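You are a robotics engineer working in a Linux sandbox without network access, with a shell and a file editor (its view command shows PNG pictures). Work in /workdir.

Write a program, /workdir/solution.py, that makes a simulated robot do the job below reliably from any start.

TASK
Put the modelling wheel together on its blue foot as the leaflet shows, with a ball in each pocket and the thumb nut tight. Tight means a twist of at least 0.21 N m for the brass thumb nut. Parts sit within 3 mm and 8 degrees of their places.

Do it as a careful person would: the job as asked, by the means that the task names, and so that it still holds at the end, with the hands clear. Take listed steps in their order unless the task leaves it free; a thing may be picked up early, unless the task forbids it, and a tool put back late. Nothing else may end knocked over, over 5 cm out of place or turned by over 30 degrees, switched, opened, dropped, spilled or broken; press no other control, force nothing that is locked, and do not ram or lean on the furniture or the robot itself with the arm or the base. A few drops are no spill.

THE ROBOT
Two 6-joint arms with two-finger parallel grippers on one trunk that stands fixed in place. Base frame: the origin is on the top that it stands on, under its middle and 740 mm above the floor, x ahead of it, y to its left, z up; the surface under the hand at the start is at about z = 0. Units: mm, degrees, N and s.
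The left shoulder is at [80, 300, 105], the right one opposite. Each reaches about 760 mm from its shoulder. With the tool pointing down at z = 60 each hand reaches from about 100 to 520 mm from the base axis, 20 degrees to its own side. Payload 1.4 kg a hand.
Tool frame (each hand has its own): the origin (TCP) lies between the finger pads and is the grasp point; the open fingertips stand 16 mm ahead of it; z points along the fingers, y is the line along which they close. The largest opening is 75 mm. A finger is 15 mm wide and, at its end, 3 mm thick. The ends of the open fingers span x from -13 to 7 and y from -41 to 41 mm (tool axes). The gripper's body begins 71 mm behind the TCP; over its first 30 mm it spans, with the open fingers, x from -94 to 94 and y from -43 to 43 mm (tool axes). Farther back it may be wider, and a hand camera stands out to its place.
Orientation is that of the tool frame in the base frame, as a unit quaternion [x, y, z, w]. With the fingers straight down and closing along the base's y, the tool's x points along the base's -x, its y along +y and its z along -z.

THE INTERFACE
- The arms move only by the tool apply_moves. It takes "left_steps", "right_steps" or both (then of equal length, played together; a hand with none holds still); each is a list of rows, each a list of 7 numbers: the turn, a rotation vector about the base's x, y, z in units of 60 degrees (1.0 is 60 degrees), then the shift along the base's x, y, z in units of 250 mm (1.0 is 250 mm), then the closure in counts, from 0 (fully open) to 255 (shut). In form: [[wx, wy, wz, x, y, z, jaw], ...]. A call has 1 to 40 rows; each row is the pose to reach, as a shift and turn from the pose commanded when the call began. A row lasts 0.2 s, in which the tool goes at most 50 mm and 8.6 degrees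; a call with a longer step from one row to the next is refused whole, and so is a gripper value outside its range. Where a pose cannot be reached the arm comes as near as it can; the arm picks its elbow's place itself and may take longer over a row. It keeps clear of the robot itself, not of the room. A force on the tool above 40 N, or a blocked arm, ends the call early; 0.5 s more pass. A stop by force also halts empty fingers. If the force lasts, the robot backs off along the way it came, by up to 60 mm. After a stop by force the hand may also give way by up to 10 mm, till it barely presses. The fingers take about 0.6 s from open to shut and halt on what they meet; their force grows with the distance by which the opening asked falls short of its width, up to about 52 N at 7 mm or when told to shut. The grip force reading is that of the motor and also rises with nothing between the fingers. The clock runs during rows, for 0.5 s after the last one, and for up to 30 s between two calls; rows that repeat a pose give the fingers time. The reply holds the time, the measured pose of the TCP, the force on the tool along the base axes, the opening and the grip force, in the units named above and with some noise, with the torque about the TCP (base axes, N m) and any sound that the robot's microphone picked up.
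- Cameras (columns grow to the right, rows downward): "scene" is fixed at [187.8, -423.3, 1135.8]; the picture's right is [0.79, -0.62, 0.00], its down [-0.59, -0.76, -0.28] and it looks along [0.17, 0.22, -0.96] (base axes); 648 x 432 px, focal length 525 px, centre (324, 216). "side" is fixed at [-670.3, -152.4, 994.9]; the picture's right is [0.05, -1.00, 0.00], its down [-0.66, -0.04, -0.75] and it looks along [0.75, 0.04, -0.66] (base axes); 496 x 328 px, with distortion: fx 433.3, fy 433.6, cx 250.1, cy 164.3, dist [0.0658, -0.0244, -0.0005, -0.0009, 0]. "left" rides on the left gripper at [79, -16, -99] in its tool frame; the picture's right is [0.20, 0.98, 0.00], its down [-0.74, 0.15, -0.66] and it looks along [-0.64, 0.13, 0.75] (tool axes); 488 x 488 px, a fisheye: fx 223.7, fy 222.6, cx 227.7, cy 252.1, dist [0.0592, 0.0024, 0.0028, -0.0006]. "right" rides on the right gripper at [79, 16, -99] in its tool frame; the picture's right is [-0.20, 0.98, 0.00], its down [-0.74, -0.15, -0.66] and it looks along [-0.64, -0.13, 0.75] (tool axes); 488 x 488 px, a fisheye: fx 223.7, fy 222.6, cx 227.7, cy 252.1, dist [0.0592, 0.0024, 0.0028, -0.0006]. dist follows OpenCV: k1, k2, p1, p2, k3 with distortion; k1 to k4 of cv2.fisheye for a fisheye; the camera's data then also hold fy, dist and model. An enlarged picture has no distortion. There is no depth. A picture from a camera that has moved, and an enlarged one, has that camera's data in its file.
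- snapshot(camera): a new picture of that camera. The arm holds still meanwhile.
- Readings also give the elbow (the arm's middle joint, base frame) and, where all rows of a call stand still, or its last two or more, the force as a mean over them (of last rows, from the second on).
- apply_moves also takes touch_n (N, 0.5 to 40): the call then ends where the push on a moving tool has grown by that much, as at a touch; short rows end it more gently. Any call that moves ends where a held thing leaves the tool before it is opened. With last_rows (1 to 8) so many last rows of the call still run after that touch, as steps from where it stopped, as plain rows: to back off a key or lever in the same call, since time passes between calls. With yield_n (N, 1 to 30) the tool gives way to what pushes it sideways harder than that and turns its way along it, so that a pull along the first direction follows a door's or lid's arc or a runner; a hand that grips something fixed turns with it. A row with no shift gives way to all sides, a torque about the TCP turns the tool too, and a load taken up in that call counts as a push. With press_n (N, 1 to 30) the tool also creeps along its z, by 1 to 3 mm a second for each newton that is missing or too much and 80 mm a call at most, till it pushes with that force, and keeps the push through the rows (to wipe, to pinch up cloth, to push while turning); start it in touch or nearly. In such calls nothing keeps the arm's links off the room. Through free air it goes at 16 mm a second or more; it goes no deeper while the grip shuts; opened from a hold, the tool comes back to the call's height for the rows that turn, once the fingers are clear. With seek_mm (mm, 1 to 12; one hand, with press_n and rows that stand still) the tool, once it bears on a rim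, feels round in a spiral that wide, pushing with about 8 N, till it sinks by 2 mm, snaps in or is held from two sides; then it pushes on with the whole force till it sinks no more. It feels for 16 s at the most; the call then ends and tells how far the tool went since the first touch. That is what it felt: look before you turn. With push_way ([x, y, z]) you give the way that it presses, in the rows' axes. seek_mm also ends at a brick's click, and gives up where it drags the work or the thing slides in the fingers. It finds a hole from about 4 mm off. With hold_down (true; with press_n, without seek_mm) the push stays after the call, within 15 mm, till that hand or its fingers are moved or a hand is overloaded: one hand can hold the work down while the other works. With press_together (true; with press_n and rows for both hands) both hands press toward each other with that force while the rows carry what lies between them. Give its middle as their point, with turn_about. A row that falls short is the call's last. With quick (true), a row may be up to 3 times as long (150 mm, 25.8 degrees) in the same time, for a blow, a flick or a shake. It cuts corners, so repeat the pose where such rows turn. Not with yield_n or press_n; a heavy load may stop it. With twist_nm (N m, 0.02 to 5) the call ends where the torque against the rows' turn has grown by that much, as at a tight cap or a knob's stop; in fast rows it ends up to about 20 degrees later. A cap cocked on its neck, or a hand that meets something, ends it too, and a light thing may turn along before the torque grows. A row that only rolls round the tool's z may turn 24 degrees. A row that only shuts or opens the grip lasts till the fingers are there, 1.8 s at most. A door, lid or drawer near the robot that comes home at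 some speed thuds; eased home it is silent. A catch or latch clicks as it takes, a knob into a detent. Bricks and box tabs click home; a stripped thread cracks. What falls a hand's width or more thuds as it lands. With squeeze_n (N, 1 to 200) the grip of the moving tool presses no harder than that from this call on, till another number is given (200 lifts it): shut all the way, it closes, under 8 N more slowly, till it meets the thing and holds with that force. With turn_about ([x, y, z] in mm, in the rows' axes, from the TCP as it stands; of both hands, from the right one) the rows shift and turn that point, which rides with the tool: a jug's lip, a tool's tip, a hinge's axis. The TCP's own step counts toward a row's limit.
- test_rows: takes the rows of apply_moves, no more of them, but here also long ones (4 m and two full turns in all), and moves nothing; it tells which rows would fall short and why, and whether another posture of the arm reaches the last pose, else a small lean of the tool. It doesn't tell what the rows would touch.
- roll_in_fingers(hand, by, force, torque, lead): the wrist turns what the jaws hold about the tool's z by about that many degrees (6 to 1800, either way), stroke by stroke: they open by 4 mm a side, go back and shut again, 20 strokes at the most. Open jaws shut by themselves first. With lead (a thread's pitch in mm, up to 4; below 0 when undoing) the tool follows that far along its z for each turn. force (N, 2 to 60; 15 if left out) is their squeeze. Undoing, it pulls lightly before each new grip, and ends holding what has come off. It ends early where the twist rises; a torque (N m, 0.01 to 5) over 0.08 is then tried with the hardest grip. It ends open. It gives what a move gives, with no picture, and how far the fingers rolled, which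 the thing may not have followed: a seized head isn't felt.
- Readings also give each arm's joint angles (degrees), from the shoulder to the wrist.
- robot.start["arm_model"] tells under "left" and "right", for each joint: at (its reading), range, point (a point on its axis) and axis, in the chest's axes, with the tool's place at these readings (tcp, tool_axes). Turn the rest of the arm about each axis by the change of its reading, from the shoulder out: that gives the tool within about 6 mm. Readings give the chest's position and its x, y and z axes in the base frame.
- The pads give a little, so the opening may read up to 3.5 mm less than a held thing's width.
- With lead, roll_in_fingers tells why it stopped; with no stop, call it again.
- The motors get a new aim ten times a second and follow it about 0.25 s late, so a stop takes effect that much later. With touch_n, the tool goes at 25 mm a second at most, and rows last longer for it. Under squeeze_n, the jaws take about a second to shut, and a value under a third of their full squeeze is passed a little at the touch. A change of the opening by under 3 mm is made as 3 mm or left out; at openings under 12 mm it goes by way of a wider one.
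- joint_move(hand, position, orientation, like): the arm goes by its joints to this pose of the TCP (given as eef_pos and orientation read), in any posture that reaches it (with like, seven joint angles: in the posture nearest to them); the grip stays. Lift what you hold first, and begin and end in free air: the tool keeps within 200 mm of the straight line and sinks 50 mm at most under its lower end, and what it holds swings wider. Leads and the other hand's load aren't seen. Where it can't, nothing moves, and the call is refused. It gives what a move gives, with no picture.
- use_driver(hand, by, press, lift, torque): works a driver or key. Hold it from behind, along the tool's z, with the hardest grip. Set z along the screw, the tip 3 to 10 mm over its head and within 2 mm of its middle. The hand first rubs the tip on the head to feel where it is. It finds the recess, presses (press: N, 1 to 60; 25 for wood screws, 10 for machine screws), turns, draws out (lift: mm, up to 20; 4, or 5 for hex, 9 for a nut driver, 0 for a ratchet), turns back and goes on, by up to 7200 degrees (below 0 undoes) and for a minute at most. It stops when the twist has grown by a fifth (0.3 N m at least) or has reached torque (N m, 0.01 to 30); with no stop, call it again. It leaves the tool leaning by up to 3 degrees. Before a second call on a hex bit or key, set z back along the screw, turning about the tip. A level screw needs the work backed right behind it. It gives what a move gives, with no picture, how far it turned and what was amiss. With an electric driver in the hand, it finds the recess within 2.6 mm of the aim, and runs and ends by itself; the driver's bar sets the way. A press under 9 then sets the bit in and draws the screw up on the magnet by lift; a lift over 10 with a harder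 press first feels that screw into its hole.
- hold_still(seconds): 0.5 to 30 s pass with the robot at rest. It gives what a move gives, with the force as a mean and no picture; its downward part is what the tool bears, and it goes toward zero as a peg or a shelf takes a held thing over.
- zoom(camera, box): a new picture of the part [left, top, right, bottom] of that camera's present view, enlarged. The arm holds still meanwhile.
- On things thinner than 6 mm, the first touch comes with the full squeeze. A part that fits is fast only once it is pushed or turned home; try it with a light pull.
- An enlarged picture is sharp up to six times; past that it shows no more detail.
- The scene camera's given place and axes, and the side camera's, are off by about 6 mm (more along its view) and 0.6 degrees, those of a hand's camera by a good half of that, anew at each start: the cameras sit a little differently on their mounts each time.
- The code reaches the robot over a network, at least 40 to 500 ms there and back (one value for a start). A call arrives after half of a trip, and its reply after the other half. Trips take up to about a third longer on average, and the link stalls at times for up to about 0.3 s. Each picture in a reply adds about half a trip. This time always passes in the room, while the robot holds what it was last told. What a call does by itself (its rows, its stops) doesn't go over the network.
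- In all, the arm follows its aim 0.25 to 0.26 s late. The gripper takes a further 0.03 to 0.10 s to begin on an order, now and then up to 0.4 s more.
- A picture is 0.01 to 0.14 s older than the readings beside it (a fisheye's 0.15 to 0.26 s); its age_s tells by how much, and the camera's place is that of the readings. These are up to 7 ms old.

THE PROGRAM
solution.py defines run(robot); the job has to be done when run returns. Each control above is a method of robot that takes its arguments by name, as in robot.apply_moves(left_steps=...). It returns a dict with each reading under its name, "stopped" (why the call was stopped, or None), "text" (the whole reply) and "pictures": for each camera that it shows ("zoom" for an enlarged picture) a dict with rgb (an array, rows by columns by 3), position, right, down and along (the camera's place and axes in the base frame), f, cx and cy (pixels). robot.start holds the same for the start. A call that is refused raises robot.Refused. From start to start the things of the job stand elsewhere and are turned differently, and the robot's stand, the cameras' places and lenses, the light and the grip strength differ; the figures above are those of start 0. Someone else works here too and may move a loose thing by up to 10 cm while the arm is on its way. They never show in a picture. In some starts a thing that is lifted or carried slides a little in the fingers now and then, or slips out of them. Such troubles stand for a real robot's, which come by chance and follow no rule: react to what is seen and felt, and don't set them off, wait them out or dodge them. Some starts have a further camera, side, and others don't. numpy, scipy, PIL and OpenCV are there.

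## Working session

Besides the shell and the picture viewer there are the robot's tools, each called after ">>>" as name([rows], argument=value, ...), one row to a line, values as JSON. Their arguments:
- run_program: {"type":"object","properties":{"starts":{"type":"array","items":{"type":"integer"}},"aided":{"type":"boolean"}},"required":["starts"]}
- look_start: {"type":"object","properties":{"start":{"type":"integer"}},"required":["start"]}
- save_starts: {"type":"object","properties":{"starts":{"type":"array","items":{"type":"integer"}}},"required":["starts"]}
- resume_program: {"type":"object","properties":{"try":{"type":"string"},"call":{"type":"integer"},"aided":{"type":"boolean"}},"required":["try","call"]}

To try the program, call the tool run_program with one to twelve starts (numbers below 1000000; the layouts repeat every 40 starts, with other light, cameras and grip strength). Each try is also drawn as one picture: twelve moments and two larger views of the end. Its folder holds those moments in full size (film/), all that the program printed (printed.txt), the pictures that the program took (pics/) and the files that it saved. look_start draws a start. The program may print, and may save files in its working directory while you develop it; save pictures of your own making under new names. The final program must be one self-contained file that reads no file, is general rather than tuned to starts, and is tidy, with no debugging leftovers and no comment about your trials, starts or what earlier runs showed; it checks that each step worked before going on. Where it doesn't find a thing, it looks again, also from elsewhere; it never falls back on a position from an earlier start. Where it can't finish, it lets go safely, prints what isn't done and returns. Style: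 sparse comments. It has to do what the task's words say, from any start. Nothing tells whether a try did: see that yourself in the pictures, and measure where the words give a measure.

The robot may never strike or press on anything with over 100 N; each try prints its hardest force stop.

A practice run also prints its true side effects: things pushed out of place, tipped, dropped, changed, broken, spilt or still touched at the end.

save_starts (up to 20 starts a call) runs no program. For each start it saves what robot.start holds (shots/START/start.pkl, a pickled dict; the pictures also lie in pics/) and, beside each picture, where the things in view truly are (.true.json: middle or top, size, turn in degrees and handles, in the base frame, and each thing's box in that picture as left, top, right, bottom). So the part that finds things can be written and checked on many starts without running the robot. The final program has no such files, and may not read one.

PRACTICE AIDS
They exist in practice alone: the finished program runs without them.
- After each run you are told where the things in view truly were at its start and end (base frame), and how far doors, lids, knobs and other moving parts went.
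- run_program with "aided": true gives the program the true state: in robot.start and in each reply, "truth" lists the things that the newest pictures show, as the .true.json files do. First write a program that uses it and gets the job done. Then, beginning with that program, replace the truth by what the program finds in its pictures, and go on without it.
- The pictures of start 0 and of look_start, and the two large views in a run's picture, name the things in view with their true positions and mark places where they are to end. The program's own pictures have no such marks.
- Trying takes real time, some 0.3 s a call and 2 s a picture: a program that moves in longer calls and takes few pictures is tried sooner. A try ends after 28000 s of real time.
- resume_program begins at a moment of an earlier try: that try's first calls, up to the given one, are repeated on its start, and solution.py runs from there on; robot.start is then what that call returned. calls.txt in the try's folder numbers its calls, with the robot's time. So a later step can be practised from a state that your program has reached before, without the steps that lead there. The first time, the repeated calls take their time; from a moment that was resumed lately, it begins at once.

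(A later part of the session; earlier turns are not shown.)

```bash
cd /workdir && cat src/g_job.py
```

```text
# ---------------------------------------------------------------- taking parts and putting them down

class Handler(Planner):
    def __init__(self, robot):
        super().__init__(robot)
        self.mishaps, self.lost_at = 0, BENCH

    def use(self, arm):
        self.park(self.other(arm))
        self.get_to_know(arm)

    def measure(self, arm, thing, span):
        seen = self.look(arm, thing, span)
        if seen is None:
            if thing is not self.wheel:
                self.world.things.remove(thing)
                self.mirages.append(thing)
                self.lost_at = thing.p
            raise Trouble(f"the {thing.kind} is not where it was")
        return seen

    def draw_near(self, top):
        """Slide the top closer by its knob when it stands too far off for a good grasp."""
        plan, planned = self.plan_pinch(top), top.T
        if not plan:
            raise Trouble("the top is out of reach", 4)
        arm, inward = plan.arm, unit(MOUNT[plan.arm.name] - top.p)
        self.use(arm)
        self.go(arm, arm.joints(shifted(plan.T, 45 * (UP + inward))), plan.opening)
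        T = shifted(plan.T, (self.measure(arm, top, 16) - planned)[:3, 3] + 8 * UP)
        if apart(T, plan.T)[0] < 16:
            arm.settle(shifted(T, 15 * inward + 10 * UP), 3)
            arm.settle(T, 1.5)
            arm.shut(20)
            arm.shift(70 * inward, 6)
            arm.open(plan.opening)
            top.T, top.mark = shifted(top.T, 60 * inward), None
            arm.shift(60 * UP + 20 * inward)
            self.measure(arm, top, 25)

    def approach(self, thing):
        """Hover over a thing until a close look bears the planned grasp out; gives it with the thing's pose."""
        for _ in range(6):
            if thing.kind == "top" and min(norm(mount - thing.p) for mount in MOUNT.values()) > 670:
                self.draw_near(thing)
                continue
            plan, planned = self.plan(thing), thing.T
            if not plan:
                raise Trouble(f"there is no way to take the {thing.kind}", 2)
            arm, crowding = plan.arm, self.crowding(plan, HOVER)
            self.failed.append(plan)
            self.use(arm)
            hover = shifted(carried(plan.T, planned, thing.T), HOVER * UP)
            self.go(arm, within_limits(arm.joints(hover)), plan.opening)
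            seen = self.measure(arm, thing, 16)
            plan.T = carried(plan.T, planned, seen)
            if alike(seen, planned, 8) and self.crowding(plan, HOVER) < crowding + 1.5:
                return plan, seen
            self.failed.pop()
        raise Trouble(f"the {thing.kind} does not stay in its place")

    def take(self, thing):
        plan, first = self.approach(thing)
        arm = plan.arm
        rise = UP * (9 + max(hull[:, 2].max() for hull in thing.shape.hulls(first)) - apply(plan.T, PAD)[2])
        arm.line(shifted(plan.T, rise))
        seen = first if thing.shape.sphere else self.measure(arm, thing, 6)
        if not alike(seen, first, 10):
            raise Trouble(f"the {thing.kind} lies otherwise than it seemed")
        T = carried(plan.T, first, seen)
        arm.settle(shifted(T, rise), 1.5, 2)
        arm.line(T, 5, touch_n=10)
        if arm.tool[2, 3] > T[2, 3] + 4:
            raise Trouble(f"the fingers did not get down to the {thing.kind}")
        arm.settle(T, 1.0)
        arm.shut()
        if abs(arm.opening + 1 - GRIPS[thing.kind][0]) > 4:
            arm.open(max(plan.opening, arm.opening + 8))
            raise Trouble(f"the {thing.kind} was missed")
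        self.world.things.remove(thing)
        arm.held, arm.grip, self.failed = thing, inv(T) @ seen, []
        on_spindle = norm((thing.p - self.wheel.p)[:2]) < 12
        arm.shift(UP * (ABOVE - thing.p[2] if on_spindle else 30), 8)
        return arm

    def check_grip(self, arm):
        """Measure how the part lies in the fingers now."""
        thing, T = arm.held, arm.tool @ arm.grip
        if arm.opening < GRIPS[thing.kind][0] - 9:
            raise Trouble(f"the {thing.kind} slipped out")
        view = arm.view(np.vstack(thing.shape.hulls(T, 16)), self.covers(arm, thing))
        wobble = 0.01 if thing.shape.sphere else 4
        shifts = spread(10, thing.shape.grain)[:, [0, 2, 1]] @ arm.tool[:3, :3].T
        for tilts in ([0], range(-30, 31, 4)):
            guesses = [arm.tool @ pose(PAD, turn("y", a)) @ pose(-PAD) @ arm.grip for a in tilts]
            fits = search(view, thing.shape, guesses, shifts, [3, 3, 3, wobble, wobble, 5], 5, True)
            if fits and fits[0].quality > 0.6:
                arm.grip = inv(arm.tool) @ fits[0].T
            if thing.shape.sphere or fits and fits[0].quality > 0.75:
                break
        LOG_GRIP(view, arm, T, fits)

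    def let_go(self, arm, rise):
        arm.open(GRIPS[arm.held.kind][0] + 9)
        arm.held, self.lost_at = None, arm.tool[:3, 3]
        arm.shift(rise * UP)

    def set_down(self, arm):
        thing = arm.held
        plan = self.onto_table(arm, thing.kind, arm.grip, thing.p)
        if not plan:
            raise Trouble(f"there is no place to put the {thing.kind} down")
        self.go(arm, arm.joints(shifted(plan.T, 25 * UP)))
        if not arm.line(shifted(plan.T, 5 * UP), 5, touch_n=7):
            arm.line(shifted(plan.T, -0.5 * UP), 2, touch_n=5)
        T = plan.T @ arm.grip @ thing.shape.flip if self.upside_down else pose(plan.style)
        self.upside_down = False
        self.let_go(arm, 40)
        self.world.things.append(Thing(thing.kind, T))

    def fetch(self, kind):
        """Get a part into a hand that can put it on the wheel, by way of the table if need be."""
        arm = next((arm for arm in self.arms if arm.held), None)
        for _ in range(4):
            if arm is None:
                self.park(self.other(self.main))
                if not self.world.all(kind) and not self.find({kind: 1}, self.lost_at, 450):
                    raise Trouble(f"no {kind} was found", 7)
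                arm = self.take(min(self.world.all(kind), key=lambda thing: norm(thing.p - self.wheel.p)))
            self.check_grip(arm)
            if not self.needs_relay(arm, kind, arm.grip, arm.held.p)[0]:
                return arm
            self.set_down(arm)
            arm = None
        raise Trouble(f"no good grip on the {kind} was found")

    def withdraw(self, arm):
        """After a mishap: find out whether the hand still holds its part, and lift it clear."""
        if arm.held:
            arm.shut()
            if arm.opening < GRIPS[arm.held.kind][0] - 9:
                arm.held, self.lost_at = None, arm.tool[:3, 3]
        lowest = apply(arm.tool, arm.hand_points(arm.opening, arm.load()))[:, 2].min()
        for rise in np.arange(ABOVE - lowest, 3, -10):
            if slack(arm.joints(shifted(arm.tool, rise * UP))).min() > 0:
                arm.shift(rise * UP, 8)
                return


# ---------------------------------------------------------------- the job

ORDER = ("cage", "ball", "plate", "collar", "nut", "top")
NUT_GRIP = inv(grasp("nut", 1.5, 0, 0))
SHOULDER, THREAD_START, THREAD_PITCH = 67.0, 83.0, 1.25


class Job(Handler):
    def __init__(self, robot):
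        super().__init__(robot)
        self.fitted, self.tight = [], False

    def survey(self):
        """Until the wall is known the arms only draw in and turn toward the middle."""
        starts = [arm.q for arm in self.arms]
        for turns in ((0, 0), (35, 0), (0, -35)):
            for arm, q, more in zip(self.arms, starts, turns):
                self.go(arm, folded(arm, np.degrees(q[0]) + more))
            if any(self.sweep(camera, {"leaflet": 1}, BENCH, 620) for camera in self.cameras):
                break
        if not self.find({"leaflet": 1}, BENCH, 620):
            raise Trouble("the leaflet was not found")
        self.find_wall(starts)
        for arm in self.arms:
            self.park(arm)
        self.look(self.cameras[0], self.world.one("leaflet"), 110)
        self.find_wall(starts)
        if not self.find({"board": 1, "foot": 1}, BENCH, 620):
            raise Trouble("the foot or the board of parts was not found")
        self.find({"plate": 1, "top": 1, "cage": 1}, self.wheel.p, 700)
        self.lost_at = self.world.one("board").p
        self.find({"nut": 1, "collar": 1, "ball": 6}, self.lost_at, 440)

    def restack(self, kind=None, on=True):
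        """Record that a part is, or is not, on the wheel."""
        self.fitted = [k for k in self.fitted if k != kind] + [kind] * bool(kind and on)
        self.wheel.shape, self.wheel.mark = stack(self.fitted, self.pockets, self.filled), None
        self.wheel.T = pose(self.wheel.p)

    def lookout(self, arm, T, share):
        """The posture nearest a pose from which the hand's camera sees that share of the wheel."""
        for d in sorted(spread(190, 24), key=norm):
            q = within_limits(arm.joints(shifted(T, d + UP * min(norm(d), 8))))
            if self.sees(arm, self.wheel, q) > share and self.room(arm, [q], arm.opening, arm.load()).min() > 6:
                return q
        raise Trouble("the wheel cannot be seen")

    def stand_over_wheel(self):
        arm, heading, height = self.main, bearing(self.main.name, self.wheel.p), self.wheel.shape.height
        self.use(arm)
        T = pose(self.wheel.p + turn("z", heading) @ [25, 0, height + 42], tool_axes(heading, (height - 75) / 3))
        self.go(arm, self.lookout(arm, T, 0.5), 75)

    def on_spindle(self, camera, kind):
        """The pose of a part on the spindle, at whatever height; None if it is not there."""
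        part, travel = Thing(kind, pose(self.wheel.p + UP * SEAT[kind])), SPINDLE_TOP - SEAT[kind]
        hulls = part.shape.hulls(part.T, 14) + part.shape.hulls(shifted(part.T, travel * UP))
        view = camera.view(np.vstack(hulls), self.covers(camera))
        guesses = [part.T @ pose(R=turn("z", a)) for a in range(0, 60 if kind == "cage" else 1, 6)]
        shifts = np.vstack([spread(4, part.shape.grain) + UP * h for h in np.arange(0, travel + 2, 2)])
        fits = search(view, part.shape, guesses, shifts, [2, 2, 4, 2, 2, 8], 8, True)
        LOG_SPINDLE(view, part, fits)
        there = fits and belief(view, part, fits[0]) > 0.5 and norm((fits[0].p - part.p)[:2]) < 7
        return fits[0].T if there else None

    def look_at_pockets(self, camera):
        """Measure the pockets' places and see which are filled; gives the places as this picture has them."""
        cage = Thing("cage", pose(self.wheel.p + UP * SEAT["cage"], swing(POCKETS[0], self.pockets[0])))
        view = camera.view(np.vstack(cage.shape.hulls(cage.T, 20)), self.covers(camera))
        sure, fit = examine(view, cage, [SEAT["cage"]], 12, may_lean=False)
        if sure < 0.45:
            raise Trouble("the cage is not where it was")
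        T = self.note(camera, view, cage, fit, [SEAT["cage"]])
        states = np.array([read_pocket(view, T, centre) for centre in POCKETS])
        self.filled = np.where(states < 0, self.filled, states > 0)
        self.pockets, self.wheel.T = (apply(T, POCKETS) - T[:3, 3]) * [1, 1, 0], pose(cage.p - UP * SEAT["cage"])
        self.restack()
        LOG('pockets', states)
        return apply(T, POCKETS)

    def drop_ball(self, arm):
        plan = self.onto_wheel(arm, "ball", arm.grip)
        self.go(arm, arm.joints(shifted(plan.T, 25 * UP)))
        pocket = self.look_at_pockets(arm)[plan.style]
        if self.filled[plan.style]:
            raise Trouble("the pocket is taken")
        self.check_grip(arm)
        ball, pad = apply(plan.T @ arm.grip, 10 * UP), apply(plan.T, PAD)
        T = shifted(plan.T, pocket + 14 * UP - [ball[0], ball[1], min(ball[2], pad[2])])
        arm.line(shifted(T, 5 * UP), 6)
        arm.settle(shifted(T, 5 * UP), 1.8, 2)
        arm.settle(T, 1.0, 1)
        self.let_go(arm, 34)
        self.filled[plan.style] = True
        self.look_at_pockets(arm)
        if not self.filled[plan.style]:
            raise Trouble("the ball missed its pocket")

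    def over_wheel(self, arm):
        """Bring the held part just above the spindle; gives the tool's pose for each height of the part."""
        kind = arm.held.kind
        plan = self.onto_wheel(arm, kind, arm.grip)
        spin = (plan.T @ arm.grip)[:3, :3]
        self.go(arm, self.lookout(arm, shifted(plan.T, UP * (ABOVE - SEAT[kind])), 0.15))
        wheel = self.measure(arm, self.wheel, 12)

        def at(z):
            return carried(pose(UP * z, spin), pose(), wheel) @ inv(arm.grip)

        self.check_grip(arm)
        arm.settle(at(ABOVE), 8, 1)
        arm.line(at(SPINDLE_TOP + 4), 4)
        if self.sees(arm, self.wheel) > 0.12:
            wheel = self.measure(arm, self.wheel, 6)
        self.check_grip(arm)
        arm.settle(at(SPINDLE_TOP + 2.5), 0.6)
        return at

    def slide_on(self, arm):
        """Lower the part past the spindle's tip and its shoulder; where it catches, lift it and aim a little aside."""
        kind, at = arm.held.kind, self.over_wheel(arm)
        stages = [(ledge - 7, ledge - 3.7) for ledge in (SPINDLE_TOP, SHOULDER) if ledge > SEAT[kind] + 10]
        stages.append((SEAT[kind] - 0.5, SEAT[kind] + 3.5))
        for goal, passed in [(THREAD_START - 2, THREAD_START + 2.2)] if kind == "nut" else stages:
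            for tries, offset in enumerate(np.vstack([np.zeros((3, 3)), ring(1.2, 0, 4), ring(2.2, 0, 7)])):
                if tries:
                    height = goal + arm.tool[2, 3] - at(goal)[2, 3]
                    arm.shift(6 * UP)
                    arm.settle(shifted(at(height + 4.5), offset))
                arm.line(shifted(at(goal), offset), 4, touch_n=7)
                LOG('lower', goal, arm.tool[:3, 3] - at(goal)[:3, 3])
                if arm.tool[2, 3] < at(passed)[2, 3]:
                    break
            else:
                raise Trouble(f"the {kind} does not slide onto the spindle")
        self.restack(kind)
        self.let_go(arm, 25 if kind == "nut" else 48)

    def take_off(self, kind, T):
        self.restack(kind, False)
        self.world.things.append(Thing(kind, T))
        self.take(self.world.things[-1])

    def turning_range(self, centre):
        """The widest run of spins, clockwise, through which the hand can turn the nut."""
        spins = np.arange(360, -361, -8)
        qs = [self.main.joints(pose(centre, turn("z", a)) @ inv(NUT_GRIP)) for a in spins]
        free = (self.room(self.main, qs, 42, steep=4).min(1) > 3) & [slack(q).min() > 3 for q in qs]
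        spins = max(np.split(spins, np.flatnonzero(~free)), key=len)[1:]
        if len(spins) < 8:
            raise Trouble("there is no room to turn the nut")
        return spins

    def pull_tight(self, arm, centre):
        """Turn on in small steps with the hardest grip; tells whether the twist rose well over the one asked."""
        arm.shut()
        twists = [0.0]
        while len(twists) < (24 if max(twists) > 0.1 else 8):
            step = turn("z", -2 if twists[-1] > 0.16 else -3)
            arm.follow([pose(centre, step) @ pose(-centre) @ arm.tool], rest=2)
            twists.append((arm.read("wrist_torque") + np.cross(arm.tool[:3, 3] - centre, arm.read("force")) / 1000)[2])
            LOG('twist', twists[-1])
            if twists[-1] > 0.42 or sum(twist > 0.28 for twist in twists) >= 4:
                return True
        return False

    def tighten(self):
        arm, centre = self.main, self.wheel.p + UP * THREAD_START
        spins, heights, snug = self.turning_range(self.wheel.p + UP * SEAT["nut"]), [], False

        def at(spin, sink=0.0):
            return pose(centre - UP * sink, turn("z", spin)) @ inv(NUT_GRIP)

        self.use(arm)
        self.go(arm, arm.joints(at(spins[0], -24)), 42)
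        while len(heights) < 8 or heights[-8] - heights[-1] > 0.8:
            nut = self.on_spindle(arm, "nut")
            if nut is None:
                raise Trouble("the nut is not on the spindle")
            centre = nut[:3, 3]
            heights.append(centre[2] - self.wheel.p[2])
            arm.settle(at(spins[0]), 1.0)
            if (snug or len(heights) > 2 and heights[-3] - heights[-1] < 0.4) and heights[-1] < SEAT["nut"] + 2:
                self.tight, snug = self.pull_tight(arm, centre), False
            else:
                arm.shut(35)
                push = 1.0 if heights[-1] > THREAD_START - 1.5 else 0.0
                snug = arm.follow([at(a, push + (spins[0] - a) / 360 * THREAD_PITCH) for a in spins[1:]], twist_nm=0.15)
            arm.open(42)
            if self.tight:
                arm.shift(30 * UP)
                return
            here = np.argmin([apart(arm.tool, at(a))[1] for a in spins])
            arm.follow([at(a) for a in spins[here:0:-2]] + [at(spins[0])], quick=True)
        # a nut that is upside down drops over the thread and spins freely
        arm.shift(30 * UP)
        self.upside_down = heights[-1] < SEAT["nut"] + 2
        self.take_off("nut", nut)
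        raise Trouble("the nut does not screw down", 2)

    def verify(self, kind):
        self.stand_over_wheel()
        if kind == "ball":
            self.look_at_pockets(self.main)
            if not self.filled.all():
                raise Trouble("a pocket is empty")
            return
        T = self.on_spindle(self.main, kind)
        if T is None or abs(T[2, 3] - self.wheel.p[2] - SEAT[kind]) > 2.5 or tilt_of(T) > 5:
            if kind == "nut":
                self.tight = False
            elif T is not None:
                self.take_off(kind, T)
            raise Trouble(f"the {kind} does not sit in its place")
        if kind == "cage":
            self.look_at_pockets(self.main)

    def take_stock(self, kind):
        """After a mishap: clear the view and see where everything is now."""
        scene = self.cameras[0]
        for arm in self.arms:
            self.withdraw(arm)
            self.park(arm)
        if kind in self.fitted and self.on_spindle(scene, kind) is None:
            self.restack(kind, False)
        for thing in [thing for thing in self.world.things if thing.kind != "leaflet"]:
            self.review(thing)
        held = any(arm.held for arm in self.arms)
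        if kind == "ball":
            self.look_at_pockets(scene)
        elif not held and self.on_spindle(scene, kind) is not None:
            self.world.things = [thing for thing in self.world.things if thing.kind != kind]
            self.restack(kind)
        for atop in (False, True):
            self.sweep(scene, {kind: self.lacking(kind) - held}, self.lost_at, 150 if atop else 300, atop=atop)

    def lacking(self, kind):
        return 6 - self.filled.sum() if kind == "ball" else int(kind not in self.fitted)

    def add(self, kind):
        """Put the parts of one kind in their places, going on after each mishap from what is found."""
        self.mishaps = 0
        while True:
            try:
                if self.mishaps:
                    self.take_stock(kind)
                while self.lacking(kind):
                    (self.drop_ball if kind == "ball" else self.slide_on)(self.fetch(kind))
                if kind == "nut" and not self.tight:
                    self.tighten()
                return self.verify(kind)
            except Trouble as trouble:
                self.mishaps += trouble.weight
                if self.mishaps > (20 if kind == "ball" else 12):
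                    raise

    def clear_hands(self):
        for arm in self.arms:
            for step in (self.withdraw, self.set_down, self.park):
                try:
                    if arm.held or step != self.set_down:
                        step(arm)
                except Trouble as trouble:
                    print(f"While clearing the {arm.name} hand: {trouble}")


def run(robot):
    job, todo = Job(robot), list(ORDER)
    try:
        job.survey()
        while todo:
            job.add(todo[0])
            todo.pop(0)
        print("The wheel is assembled and the nut is tight.")
    except Trouble as trouble:
        print(f"Not done: {', '.join(todo)} ({trouble}).")
    job.clear_hands()
```

```bash
cd /workdir && cat src/c_arm.py src/f_plan.py
```

```text
# ---------------------------------------------------------------- cameras, arms and their calibration

class Link:
    """Calls to the robot, and its latest readings."""

    def __init__(self, robot):
        self.robot, self.last = robot, dict(robot.start)

    def call(self, name, **arguments):
        try:
            reply = getattr(self.robot, name)(**arguments)
        except self.robot.Refused as refusal:
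            raise Trouble(f"{name} was refused: {refusal}") from None
        self.last.update(reply)
        return reply


def twists(T):
    """Columns: unit motions along and about a frame's axes, as shift at the origin and turn."""
    R = T[:3, :3]
    return np.block([[R, np.cross(T[:3, 3], R.T).T], [np.zeros((3, 3)), R]])


class Camera:
    """A fixed camera; x is its estimated offset from the given pose."""
    sigma = np.r_[6, 6, 10, np.radians([0.6, 0.6, 0.6])]
    mean = np.zeros(6)
    q = None

    def __init__(self, link, name):
        self.link, self.name, self.x = link, name, self.mean.copy()
        self.lens = link.robot.start["pictures"][name]

    def eye(self, q=None):
        return camera_pose(self.lens) @ small(self.x)

    def motions(self, q):
        """How the camera moves with x, and how it moves by chance."""
        return twists(self.eye()), np.zeros((6, 1))

    def frame(self, points, q=None):
        """The points' pixels in the camera's plain picture, and which of them lie within it."""
        Y = apply(inv(self.eye(q)), points)
        uv = lens_pixels(self.lens, Y[:, :2] / np.maximum(Y[:, 2:], 1))
        ahead = Y[:, 2] > np.maximum(0.5 * np.hypot(Y[:, 0], Y[:, 1]), 10)
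        return uv, ahead & np.all((uv > 0) & (uv < self.lens["rgb"].shape[1::-1]), axis=1)

    def would_show(self, points, covers, q=None):
        C = self.eye(q)
        blank = View(np.zeros((500, 500, 1), np.uint8), 120, (250, 250), C, [apply(inv(C), hull) for hull in covers])
        return blank.shows(points) & self.frame(points, q)[1]

    def view(self, points, covers=()):
        """An enlarged picture of the points; covers are the hulls of what stands in the way."""
        uv, inside = self.frame(points)
        uv = uv[inside]
        if len(uv) < 3 or np.ptp(uv, axis=0).min() < 12:
            raise Trouble(f"the {self.name} camera does not see the place")
        box = [float(v) for v in (*uv.min(0), *uv.max(0))]
        pic = self.link.call("zoom", camera=self.name, box=box)["pictures"]["zoom"]
        C = self.eye()
        return View(pic["rgb"], pic["f"], (pic["cx"], pic["cy"]), C, [apply(inv(C), hull) for hull in covers])


LINK_WEIGHT = np.array([0, 1.2, 1.0, 0.47, 0.4, 0.7]) * 9.81e-3
LINK_MIDDLE = np.array([[0, 0, 0], [0, 0, 132], [122, 0, 54], [0, 0, -55], [0, 0, -5], [-10, 0, -70]], float)


def joint_axes(F):
    F = np.array(F[:6])
    return F[:, :3, 3], np.einsum("ijk,ik->ij", F[:, :3, :3], AXES)


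def gravity(hand, q):
    F = frames(hand, q)
    origins, axes = joint_axes(F)
    middles = np.array([apply(T, c) for T, c in zip(F, LINK_MIDDLE)])
    moments = np.einsum("ij,ijk->ik", np.triu(np.tile(LINK_WEIGHT, (6, 1))), middles - origins[:, None])
    return axes[:, 1] * moments[:, 0] - axes[:, 0] * moments[:, 1]


def finger_points():
    points = []
    for z in (16, 12, 8, 3, -3, -10, -18, -27, -38, -50, -62):
        far, thick = -5.5 - 0.97 * (16 - z), np.interp(-z, [-16, 12, 62], [3, 8, 28])
        for x in np.linspace(far, 6.5, 1 + int((6.5 - far) / (4 + (16 - z) / 8))):
            points += [(x, 0, z), (x, thick, z)]
    return np.array(points)


FINGER_POINTS = finger_points()


class Arm(Camera):
    """An arm and its camera. q is the joints as read; x tells how the true pose differs from that:
    shift and turn of the base, joint offsets, sag per N m, and shift and turn of the tool."""
    sigma = np.r_[12, 12, 6, np.radians([0.5, 0.7, 0.7, 0.5, 1, 1, 3.5, 1.5, 1.5, 0.001, 0.03, 0.07, 0.25, 1, 0.5]),
                  1.5, 1.5, 1.5, np.radians([0.6, 0.6, 1.5])]
    mean = np.radians(np.r_[0, 0, 0, 0, -0.7, np.zeros(8), 0.03, 0.12, 0.3, 1.8, np.zeros(7)])

    def __init__(self, link, name):
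        super().__init__(link, name)
        self.mount, self.jaw, self.held, self.grip = camera_mount(name), 0, None, None

    def read(self, what):
        return np.array(self.link.last[f"{self.name}_{what}"], float)

    @property
    def q(self):
        return ik(self.name, read_pose(self.link.last, self.name))

    @property
    def opening(self):
        return float(self.read("opening"))

    @property
    def tool(self):
        return self.frames(self.q)[-1]

    def base(self):
        return pose(MOUNT[self.name]) @ small(self.x) @ pose(-MOUNT[self.name])

    def bend(self, q):
        return self.x[6:12] + self.x[12:18] * gravity(self.name, q)

    def frames_as_read(self, q):
        return np.array(frames(self.name, q))

    def frames(self, q):
        F = self.base() @ self.frames_as_read(q + self.bend(q))
        F[-1] = F[-1] @ small(self.x[18:])
        return F

    def joints(self, T):
        """The joint readings at which the tool truly has this pose; they may be out of range."""
        bent = ik(self.name, inv(self.base()) @ T @ inv(small(self.x[18:])))
        return bent - self.bend(bent - self.x[6:12])

    def eye(self, q=None):
        return self.frames(self.q if q is None else q)[-1] @ self.mount

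    def motions(self, q):
        F = self.frames(q)
        origins, axes = joint_axes(F)
        J = np.hstack([np.cross(origins, axes), axes]).T
        by_x = np.hstack([twists(pose(MOUNT[self.name])), J, J * gravity(self.name, q), twists(F[-1])])
        return by_x, J * np.radians([0.12, 0.08, 0.08, 0.12, 0.2, 0.2])

    def capsules(self, F):
        shoulder, elbow, wrist = F[1:4, :3, 3]
        crook, motor = apply(F[2], [45, 0, 62]), apply(F[3], [62, 0, -74])
        lens = apply(F[-1] @ self.mount, [0, 0, -9])
        body, stalk, *palm = apply(F[-1], [[-44, 0, -112], [-10, 0, -125], [-72, -28, -80], [-72, 28, -80],
                                           [-12, -28, -80], [-12, 28, -80]])
        return [(F[0, :3, 3], shoulder, 46), (shoulder, elbow, 36), (elbow, crook, 50), (crook, wrist, 38),
                (wrist, motor, 38), (wrist, body, 38), (*palm[:2], 22), (*palm[2:], 22), (stalk, lens, 9),
                (lens, lens, 17)]

    def hand_points(self, opening, load=None):
        """Points on the fingers, and on a load given as (shape, pose), in the tool's frame."""
        points = [(FINGER_POINTS + [0, opening / 2, 0]) * [1, side, 1] for side in (1, -1)]
        if load:
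            shape, grip = load
            points += shape.hulls(grip) + [apply(grip, spread(shape.radius, 10))]
        return np.vstack(points)

    def load(self):
        return self.held and (self.held.shape, self.grip)

    def covers(self, T, with_load=True):
        hulls = [apply(T, hull) for hull in hand_hulls(self.opening)]
        return hulls + (self.held.shape.hulls(T @ self.grip, 1) if self.held and with_load else [])

    def play(self, poses, **options):
        """Send poses, as read, as rows relative to the first; tells whether a touch or twist ended the move."""
        for i in range(0, len(poses) - 1, 40):
            A = poses[i]
            rows = [np.r_[np.degrees(rotvec(T[:3, :3] @ A[:3, :3].T)) / 60, (T[:3, 3] - A[:3, 3]) / 250,
                          self.jaw].tolist() for T in poses[i + 1:i + 41]]
            stopped = self.link.call("apply_moves", **{self.name + "_steps": rows}, **options)["stopped"]
            if stopped and ("left the tool" in stopped or not {"touch_n", "twist_nm"} & set(options)):
                raise Trouble(stopped)
            if stopped:
                return True
        return False

    def follow(self, poses, rest=1, **options):
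        """Move through true tool poses."""
        poses = [self.tool, *poses] + [poses[-1]] * rest
        return self.play([fk(self.name, self.joints(T)) for T in poses], **options)

    def line(self, goal, pace=12.0, **options):
        T = self.tool
        mm, degrees = apart(T, goal)
        n = 1 + int(max(mm / pace, degrees / 5))
        return self.follow([between(T, goal, (k + 1) / n) for k in range(n)], **options)

    def shift(self, d, pace=12.0, **options):
        return self.line(shifted(self.tool, d), pace, **options)

    def settle(self, goal, within=0.5, tries=3):
        for _ in range(tries):
            off = (goal[:3, 3] - self.tool[:3, 3]) * [1, 1, 0.7]
            if norm(off) < within and apart(self.tool, goal)[1] < 0.7:
                return
            self.line(goal, 6)

    def open(self, width):
        self.jaw = int(np.clip(round((75 - width) / 0.294), 0, 255))
        self.play([np.eye(4)] * 3)

    def shut(self, squeeze=200):
        self.jaw = 255
        self.play([np.eye(4)] * 4, squeeze_n=squeeze)

    def find_fingers(self):
        """Learn from the fingertips' outline where the camera truly sits on the hand."""
        self.open(46)
        w, sigma = self.opening / 2 + 22, [4, 4, 4, 0.4, 0.4, 0.4]
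        view = self.view(apply(self.tool, [[14, -w, 26], [14, w, 26], [-6, 0, -30]]))
        view.C = nominal = camera_mount(self.name)
        shape = finger_shape(self.opening, nominal[1, 3])
        rough = search(view, shape, [pose(nominal[:3, 2] * d) for d in range(-12, 13, 4)],
                       spread(13, 0.8) @ nominal[:3, :3].T, sigma, 6)
        fits = [refine(view, shape, fit.T, sigma, pose(), 1.0, rising=True) for fit in rough]
        fit = max(fits, key=lambda f: f.quality, default=None)
        if fit and fit.quality > 0.7:
            self.mount = inv(fit.T) @ nominal
            return True
        return False


class Mark:
    """A place where a thing was seen at rest."""
    mean = np.zeros(6)

    def __init__(self, T, sigma):
        self.guess, self.sigma, self.x = T, np.r_[sigma[:3], np.radians(sigma[3:])], np.zeros(6)

    @property
    def T(self):
        return pose(self.guess[:3, 3] + self.x[:3], rot(self.x[3:]) @ self.guess[:3, :3])


class Sighting:
    def __init__(self, camera, view, fit, radius, mark):
        self.camera, self.q, self.mark = camera, camera.q, mark
        self.relative, self.info = inv(view.C) @ fit.T, fit.info
        depth = np.r_[(fit.p - view.eye) * 0.12 / radius, 0, 0, 0]
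        self.noise = np.outer(depth, depth) + np.diag(np.square([0.2] * 3 + [0.15 / radius] * 2 + [0.05]))

    @property
    def T(self):
        return self.camera.eye(self.q) @ self.relative


def adjust(sightings):
    """Least squares over all sightings, for the errors of arms and cameras and the places of the marks."""
    blocks = list(dict.fromkeys(block for s in sightings for block in (s.camera, s.mark)))
    index = {b: np.arange(end - len(b.x), end) for b, end in zip(blocks, np.cumsum([len(b.x) for b in blocks]))}
    tie = np.concatenate([b.sigma for b in blocks]) ** -2.0
    terms = []
    for s in sightings:
        by_x, by_chance = (twists(pose(-s.T[:3, 3])) @ J for J in s.camera.motions(s.q))
        W = s.info @ np.linalg.inv(np.eye(6) + (by_chance @ by_chance.T + s.noise) @ s.info)
        terms.append((s, np.hstack([by_x, -np.eye(6)]), W, np.r_[index[s.camera], index[s.mark]]))
    for _ in range(10):
        H, g = np.diag(tie), tie * np.concatenate([b.mean - b.x for b in blocks])
        for s, J, W, i in terms:
            seen, mark = s.T, s.mark.T
            r = np.r_[mark[:3, 3] - seen[:3, 3], rotvec(mark[:3, :3] @ seen[:3, :3].T)]
            JW = J.T @ W / (1 + r @ W @ r / 16)
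            H[np.ix_(i, i)] += JW @ J
            g[i] += JW @ r
        step = np.linalg.solve(H, g)
        for b in blocks:
            b.x = b.x + step[index[b]]
        if step @ g < 0.3:
            break


# ---------------------------------------------------------------- choosing grasps

# width across the grip, and heights on the part that the fingertips stay above
GRIPS = {"cage": (32, [7]), "ball": (20, [0]), "plate": (40, [8.5]), "collar": (28, [0, 3.5]),
         "nut": (30.6, [0.5, 5]), "top": (26.6, [58, 72])}
PAD = np.array([1.0, 0.0, 11.0])
PITCHES = (0, 8, 16, 24, 32, 38, 44, 52, 60, 66, 72, 84, 96, 108, 120, 132)
SPINS = range(0, 360, 15)
HOVER, ABOVE = 50.0, SPINDLE_TOP + 11


def grasp(kind, floor, spin, pitch):
    """The tool's pose in a part's frame, with the pads across its diameter."""
    R = tool_axes(spin, pitch)
    height = 10 if kind == "ball" else floor + 2.2 + 5 * abs(R[2, 2]) + 5.8 * abs(R[2, 0])
    return pose(height * UP - R @ PAD, R)


def lean_of(T):
    return angle(T[:3, 2], -UP)


def strain(q):
    """How awkward a posture is."""
    spare = slack(q)
    return np.inf if spare.min() < 1 else 3 * np.sum(np.maximum(1 - spare / 14, 0) ** 2) + q[4] ** 2 + q[5] ** 2 / 6


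def settings(shape, grip, p, tilts=(0,)):
    """Tool poses, with their tilts, that rest a held part on p; it may be tilted about the line of the grip."""
    grip = inv(grasp("ball", 0, 0, 0)) if shape.sphere else grip
    for tilt in tilts:
        a = np.radians(tilt)
        rise = shape.radius if shape.sphere else shape.radius * abs(np.sin(a)) + shape.height / 2 * np.cos(a)
        for spin in SPINS:
            R = turn("z", spin) @ rot(grip[1, :3] * a)
            yield pose(p + UP * rise - R[:, 2] * shape.height / 2, R) @ inv(grip), tilt


def carried(T, old, new):
    """T moved along with an axis that goes from the old pose to the new."""
    return pose(new[:3, 3], swing(old[:3, 2], new[:3, 2])) @ pose(-old[:3, 3]) @ T


def alike(A, B, within):
    """Whether two round parts' poses differ by less than so many mm and degrees."""
    return norm(A[:3, 3] - B[:3, 3]) < within and angle(A[:3, 2], B[:3, 2]) < within


class Choice:
    def __init__(self, cost=np.inf, arm=None, T=None, opening=None, style=None):
        self.cost, self.arm, self.T, self.opening, self.style = cost, arm, T, opening, style

    def __bool__(self):
        return bool(self.cost < np.inf)

    def __lt__(self, other):
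        return self.cost < other.cost


class Planner(Rig):
    """Chooses how to take a part so that it can be put on the wheel, or else put down within better reach."""

    def __init__(self, robot):
        super().__init__(robot)
        self.pockets, self.filled = POCKETS, np.zeros(6, bool)
        self.failed, self.upside_down = [], False

    @property
    def wheel(self):
        return self.world.one("foot")

    @property
    def main(self):
        return min(self.arms, key=lambda arm: norm(MOUNT[arm.name] - self.wheel.p))

    def crowding(self, choice, rise):
        """The cost of the obstacles near a tool pose and the way down to it."""
        qs = [choice.arm.joints(shifted(choice.T, h * UP)) for h in (0, 0.3 * rise, rise)]
        room = self.room(choice.arm, qs, choice.opening, steep=4, alone=choice.arm is not self.main).min(0)
        return 8 * np.sum(np.maximum(1 - room / 8, 0) ** 2) if room.min() > 0.5 else np.inf

    def cheapest(self, choices, rise, later=lambda choice: 0):
        """The best of some tool poses, each of which is approached from rise mm above."""
        ranked, best = [], Choice()
        for choice in choices:
            if lean_of(choice.T) < 91:
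                qs = [choice.arm.joints(shifted(choice.T, h * UP)) for h in (0, rise)]
                choice.cost += max(strain(q) for q in qs) + ((lean_of(choice.T) - 6) / 30) ** 2
                ranked.append(choice)
        for choice in sorted(ranked):
            if not choice < best:
                break
            choice.cost += self.crowding(choice, rise)
            if choice < best:
                choice.cost += later(choice)
                best = min(best, choice)
        return best

    def onto_wheel(self, arm, kind, grip):
        shape, opening, seat = SHAPES[kind], GRIPS[kind][0] + 8, self.wheel.p + UP * SEAT[kind]
        if kind == "ball":
            away = unit(self.wheel.p - MOUNT[self.main.name]) / 44
            return min(self.cheapest([Choice(1 - self.pockets[i] @ away, arm, T, opening, i) for T, _ in
                                      settings(shape, grip, seat + self.pockets[i] + 5 * UP, range(-45, 46, 15))], 40)
                       for i in range(6) if not self.filled[i])
        if arm is not self.main or self.upside_down:
            return Choice()
        return self.cheapest([Choice(0, arm, T, opening) for T, _ in settings(shape, grip, seat)],
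                             ABOVE - SEAT[kind])

    def free_spots(self, kind, near):
        """Bare places within easy reach of the main arm, the best first."""
        mount, radius = MOUNT[self.main.name], SHAPES[kind].radius
        P = mount + spread(430, 20)
        reach = np.linalg.norm(P - mount, axis=1)
        inward = (P - mount) @ self.world.wall[0] - radius
        room = np.min([trunk_room(P)] + [thing.room(P + UP * 4) for thing in self.world.things], 0) - radius
        cost = (np.linalg.norm(P - near, axis=1) + 2 * np.abs(reach - 300) + 8 * np.maximum(45 - room, 0)
                + 0.5 * np.linalg.norm(P - self.wheel.p, axis=1))
        cost[(room < 15) | (inward < 40) | (reach < 170 + radius / 2) | ~self.world.open_table(P)] = np.inf
        spots = []
        while cost.min() < np.inf and len(spots) < 8:
            spots.append(P[cost.argmin()])
            cost[np.linalg.norm(P - spots[-1], axis=1) < 70] = np.inf
        return spots

    def onto_table(self, arm, kind, grip, near):
        """How to put a part down; a nut that is upside down is stood on its edge, halfway to the right way up."""
        tilts = {"ball": range(-45, 46, 15)}.get(kind, range(-54, 55, 18) if kind in SMALL else (0,))
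        costs = {tilt: (kind != "ball") * (tilt / 24) ** 2 for tilt in tilts}
        if self.upside_down:
            costs = {-90: 0, -82: 2, 82: 2, 90: 0}
        for p in self.free_spots(kind, near):
            choice = self.cheapest([Choice(costs[tilt], arm, T, GRIPS[kind][0] + 10, p)
                                    for T, tilt in settings(SHAPES[kind], grip, p, costs)], 35)
            if choice:
                return choice
        return Choice()

    def needs_relay(self, arm, kind, grip, near):
        """Whether a part held so is better put down and taken anew, and the cost of the better way."""
        direct = self.onto_wheel(arm, kind, grip)
        cost = direct.cost + (kind != "ball") * (lean_of(inv(grip)) / 30) ** 2
        relay = 4 + self.onto_table(arm, kind, grip, near).cost if cost > 5 else np.inf
        return relay < cost or not direct, min(cost, relay)

    def plan(self, thing):
        """The best grasp, unlike those that have failed on this thing."""
        kind, (width, floors), known = thing.kind, GRIPS[thing.kind], {}

        def later(choice):
            arm, (floor, pitch) = choice.arm, (0, 0) if kind == "ball" else choice.style
            if (arm, floor, pitch) not in known:
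                known[arm, floor, pitch] = self.needs_relay(arm, kind, inv(grasp(kind, floor, 0, pitch)), thing.p)[1]
            return known[arm, floor, pitch]

        choices = [Choice(2.5 * (arm is not self.main) + 0.6 * (floor > floors[0]), arm,
                          thing.T @ grasp(kind, floor, spin, pitch), width + spare, (floor, pitch))
                   for arm in self.arms if norm(MOUNT[arm.name] - thing.p) < 800 for floor in floors
                   for spin in SPINS for pitch in {*PITCHES, *np.negative(PITCHES)} for spare in (16, 9)]
        for choice, failed in itertools.product(choices, self.failed):
            mm, degrees = apart(choice.T, failed.T)
            choice.cost += (choice.arm is failed.arm and mm < 45) * (0.7 + 1.2 * np.exp(-(degrees / 35) ** 2))
        return self.cheapest(choices, HOVER, later)

    def plan_pinch(self, top):
        """A nearly level pinch on the top's knob; a slight roll keeps the hand's camera off the table."""
        arm = min(self.arms, key=lambda arm: norm(MOUNT[arm.name] - top.p))
        choices = []
        for lean, roll, short in itertools.product(range(66, 91, 3), range(-30, 31, 10), (0, 3, 6)):
            R = tool_axes(bearing(arm.name, top.p), lean, roll)
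            T = pose(top.p + 78 * UP - R @ (PAD + short * UP), R)
            choices.append(Choice(abs(roll) / 20 + short / 2, arm, T, 50))
        return self.cheapest(choices, 8)
```

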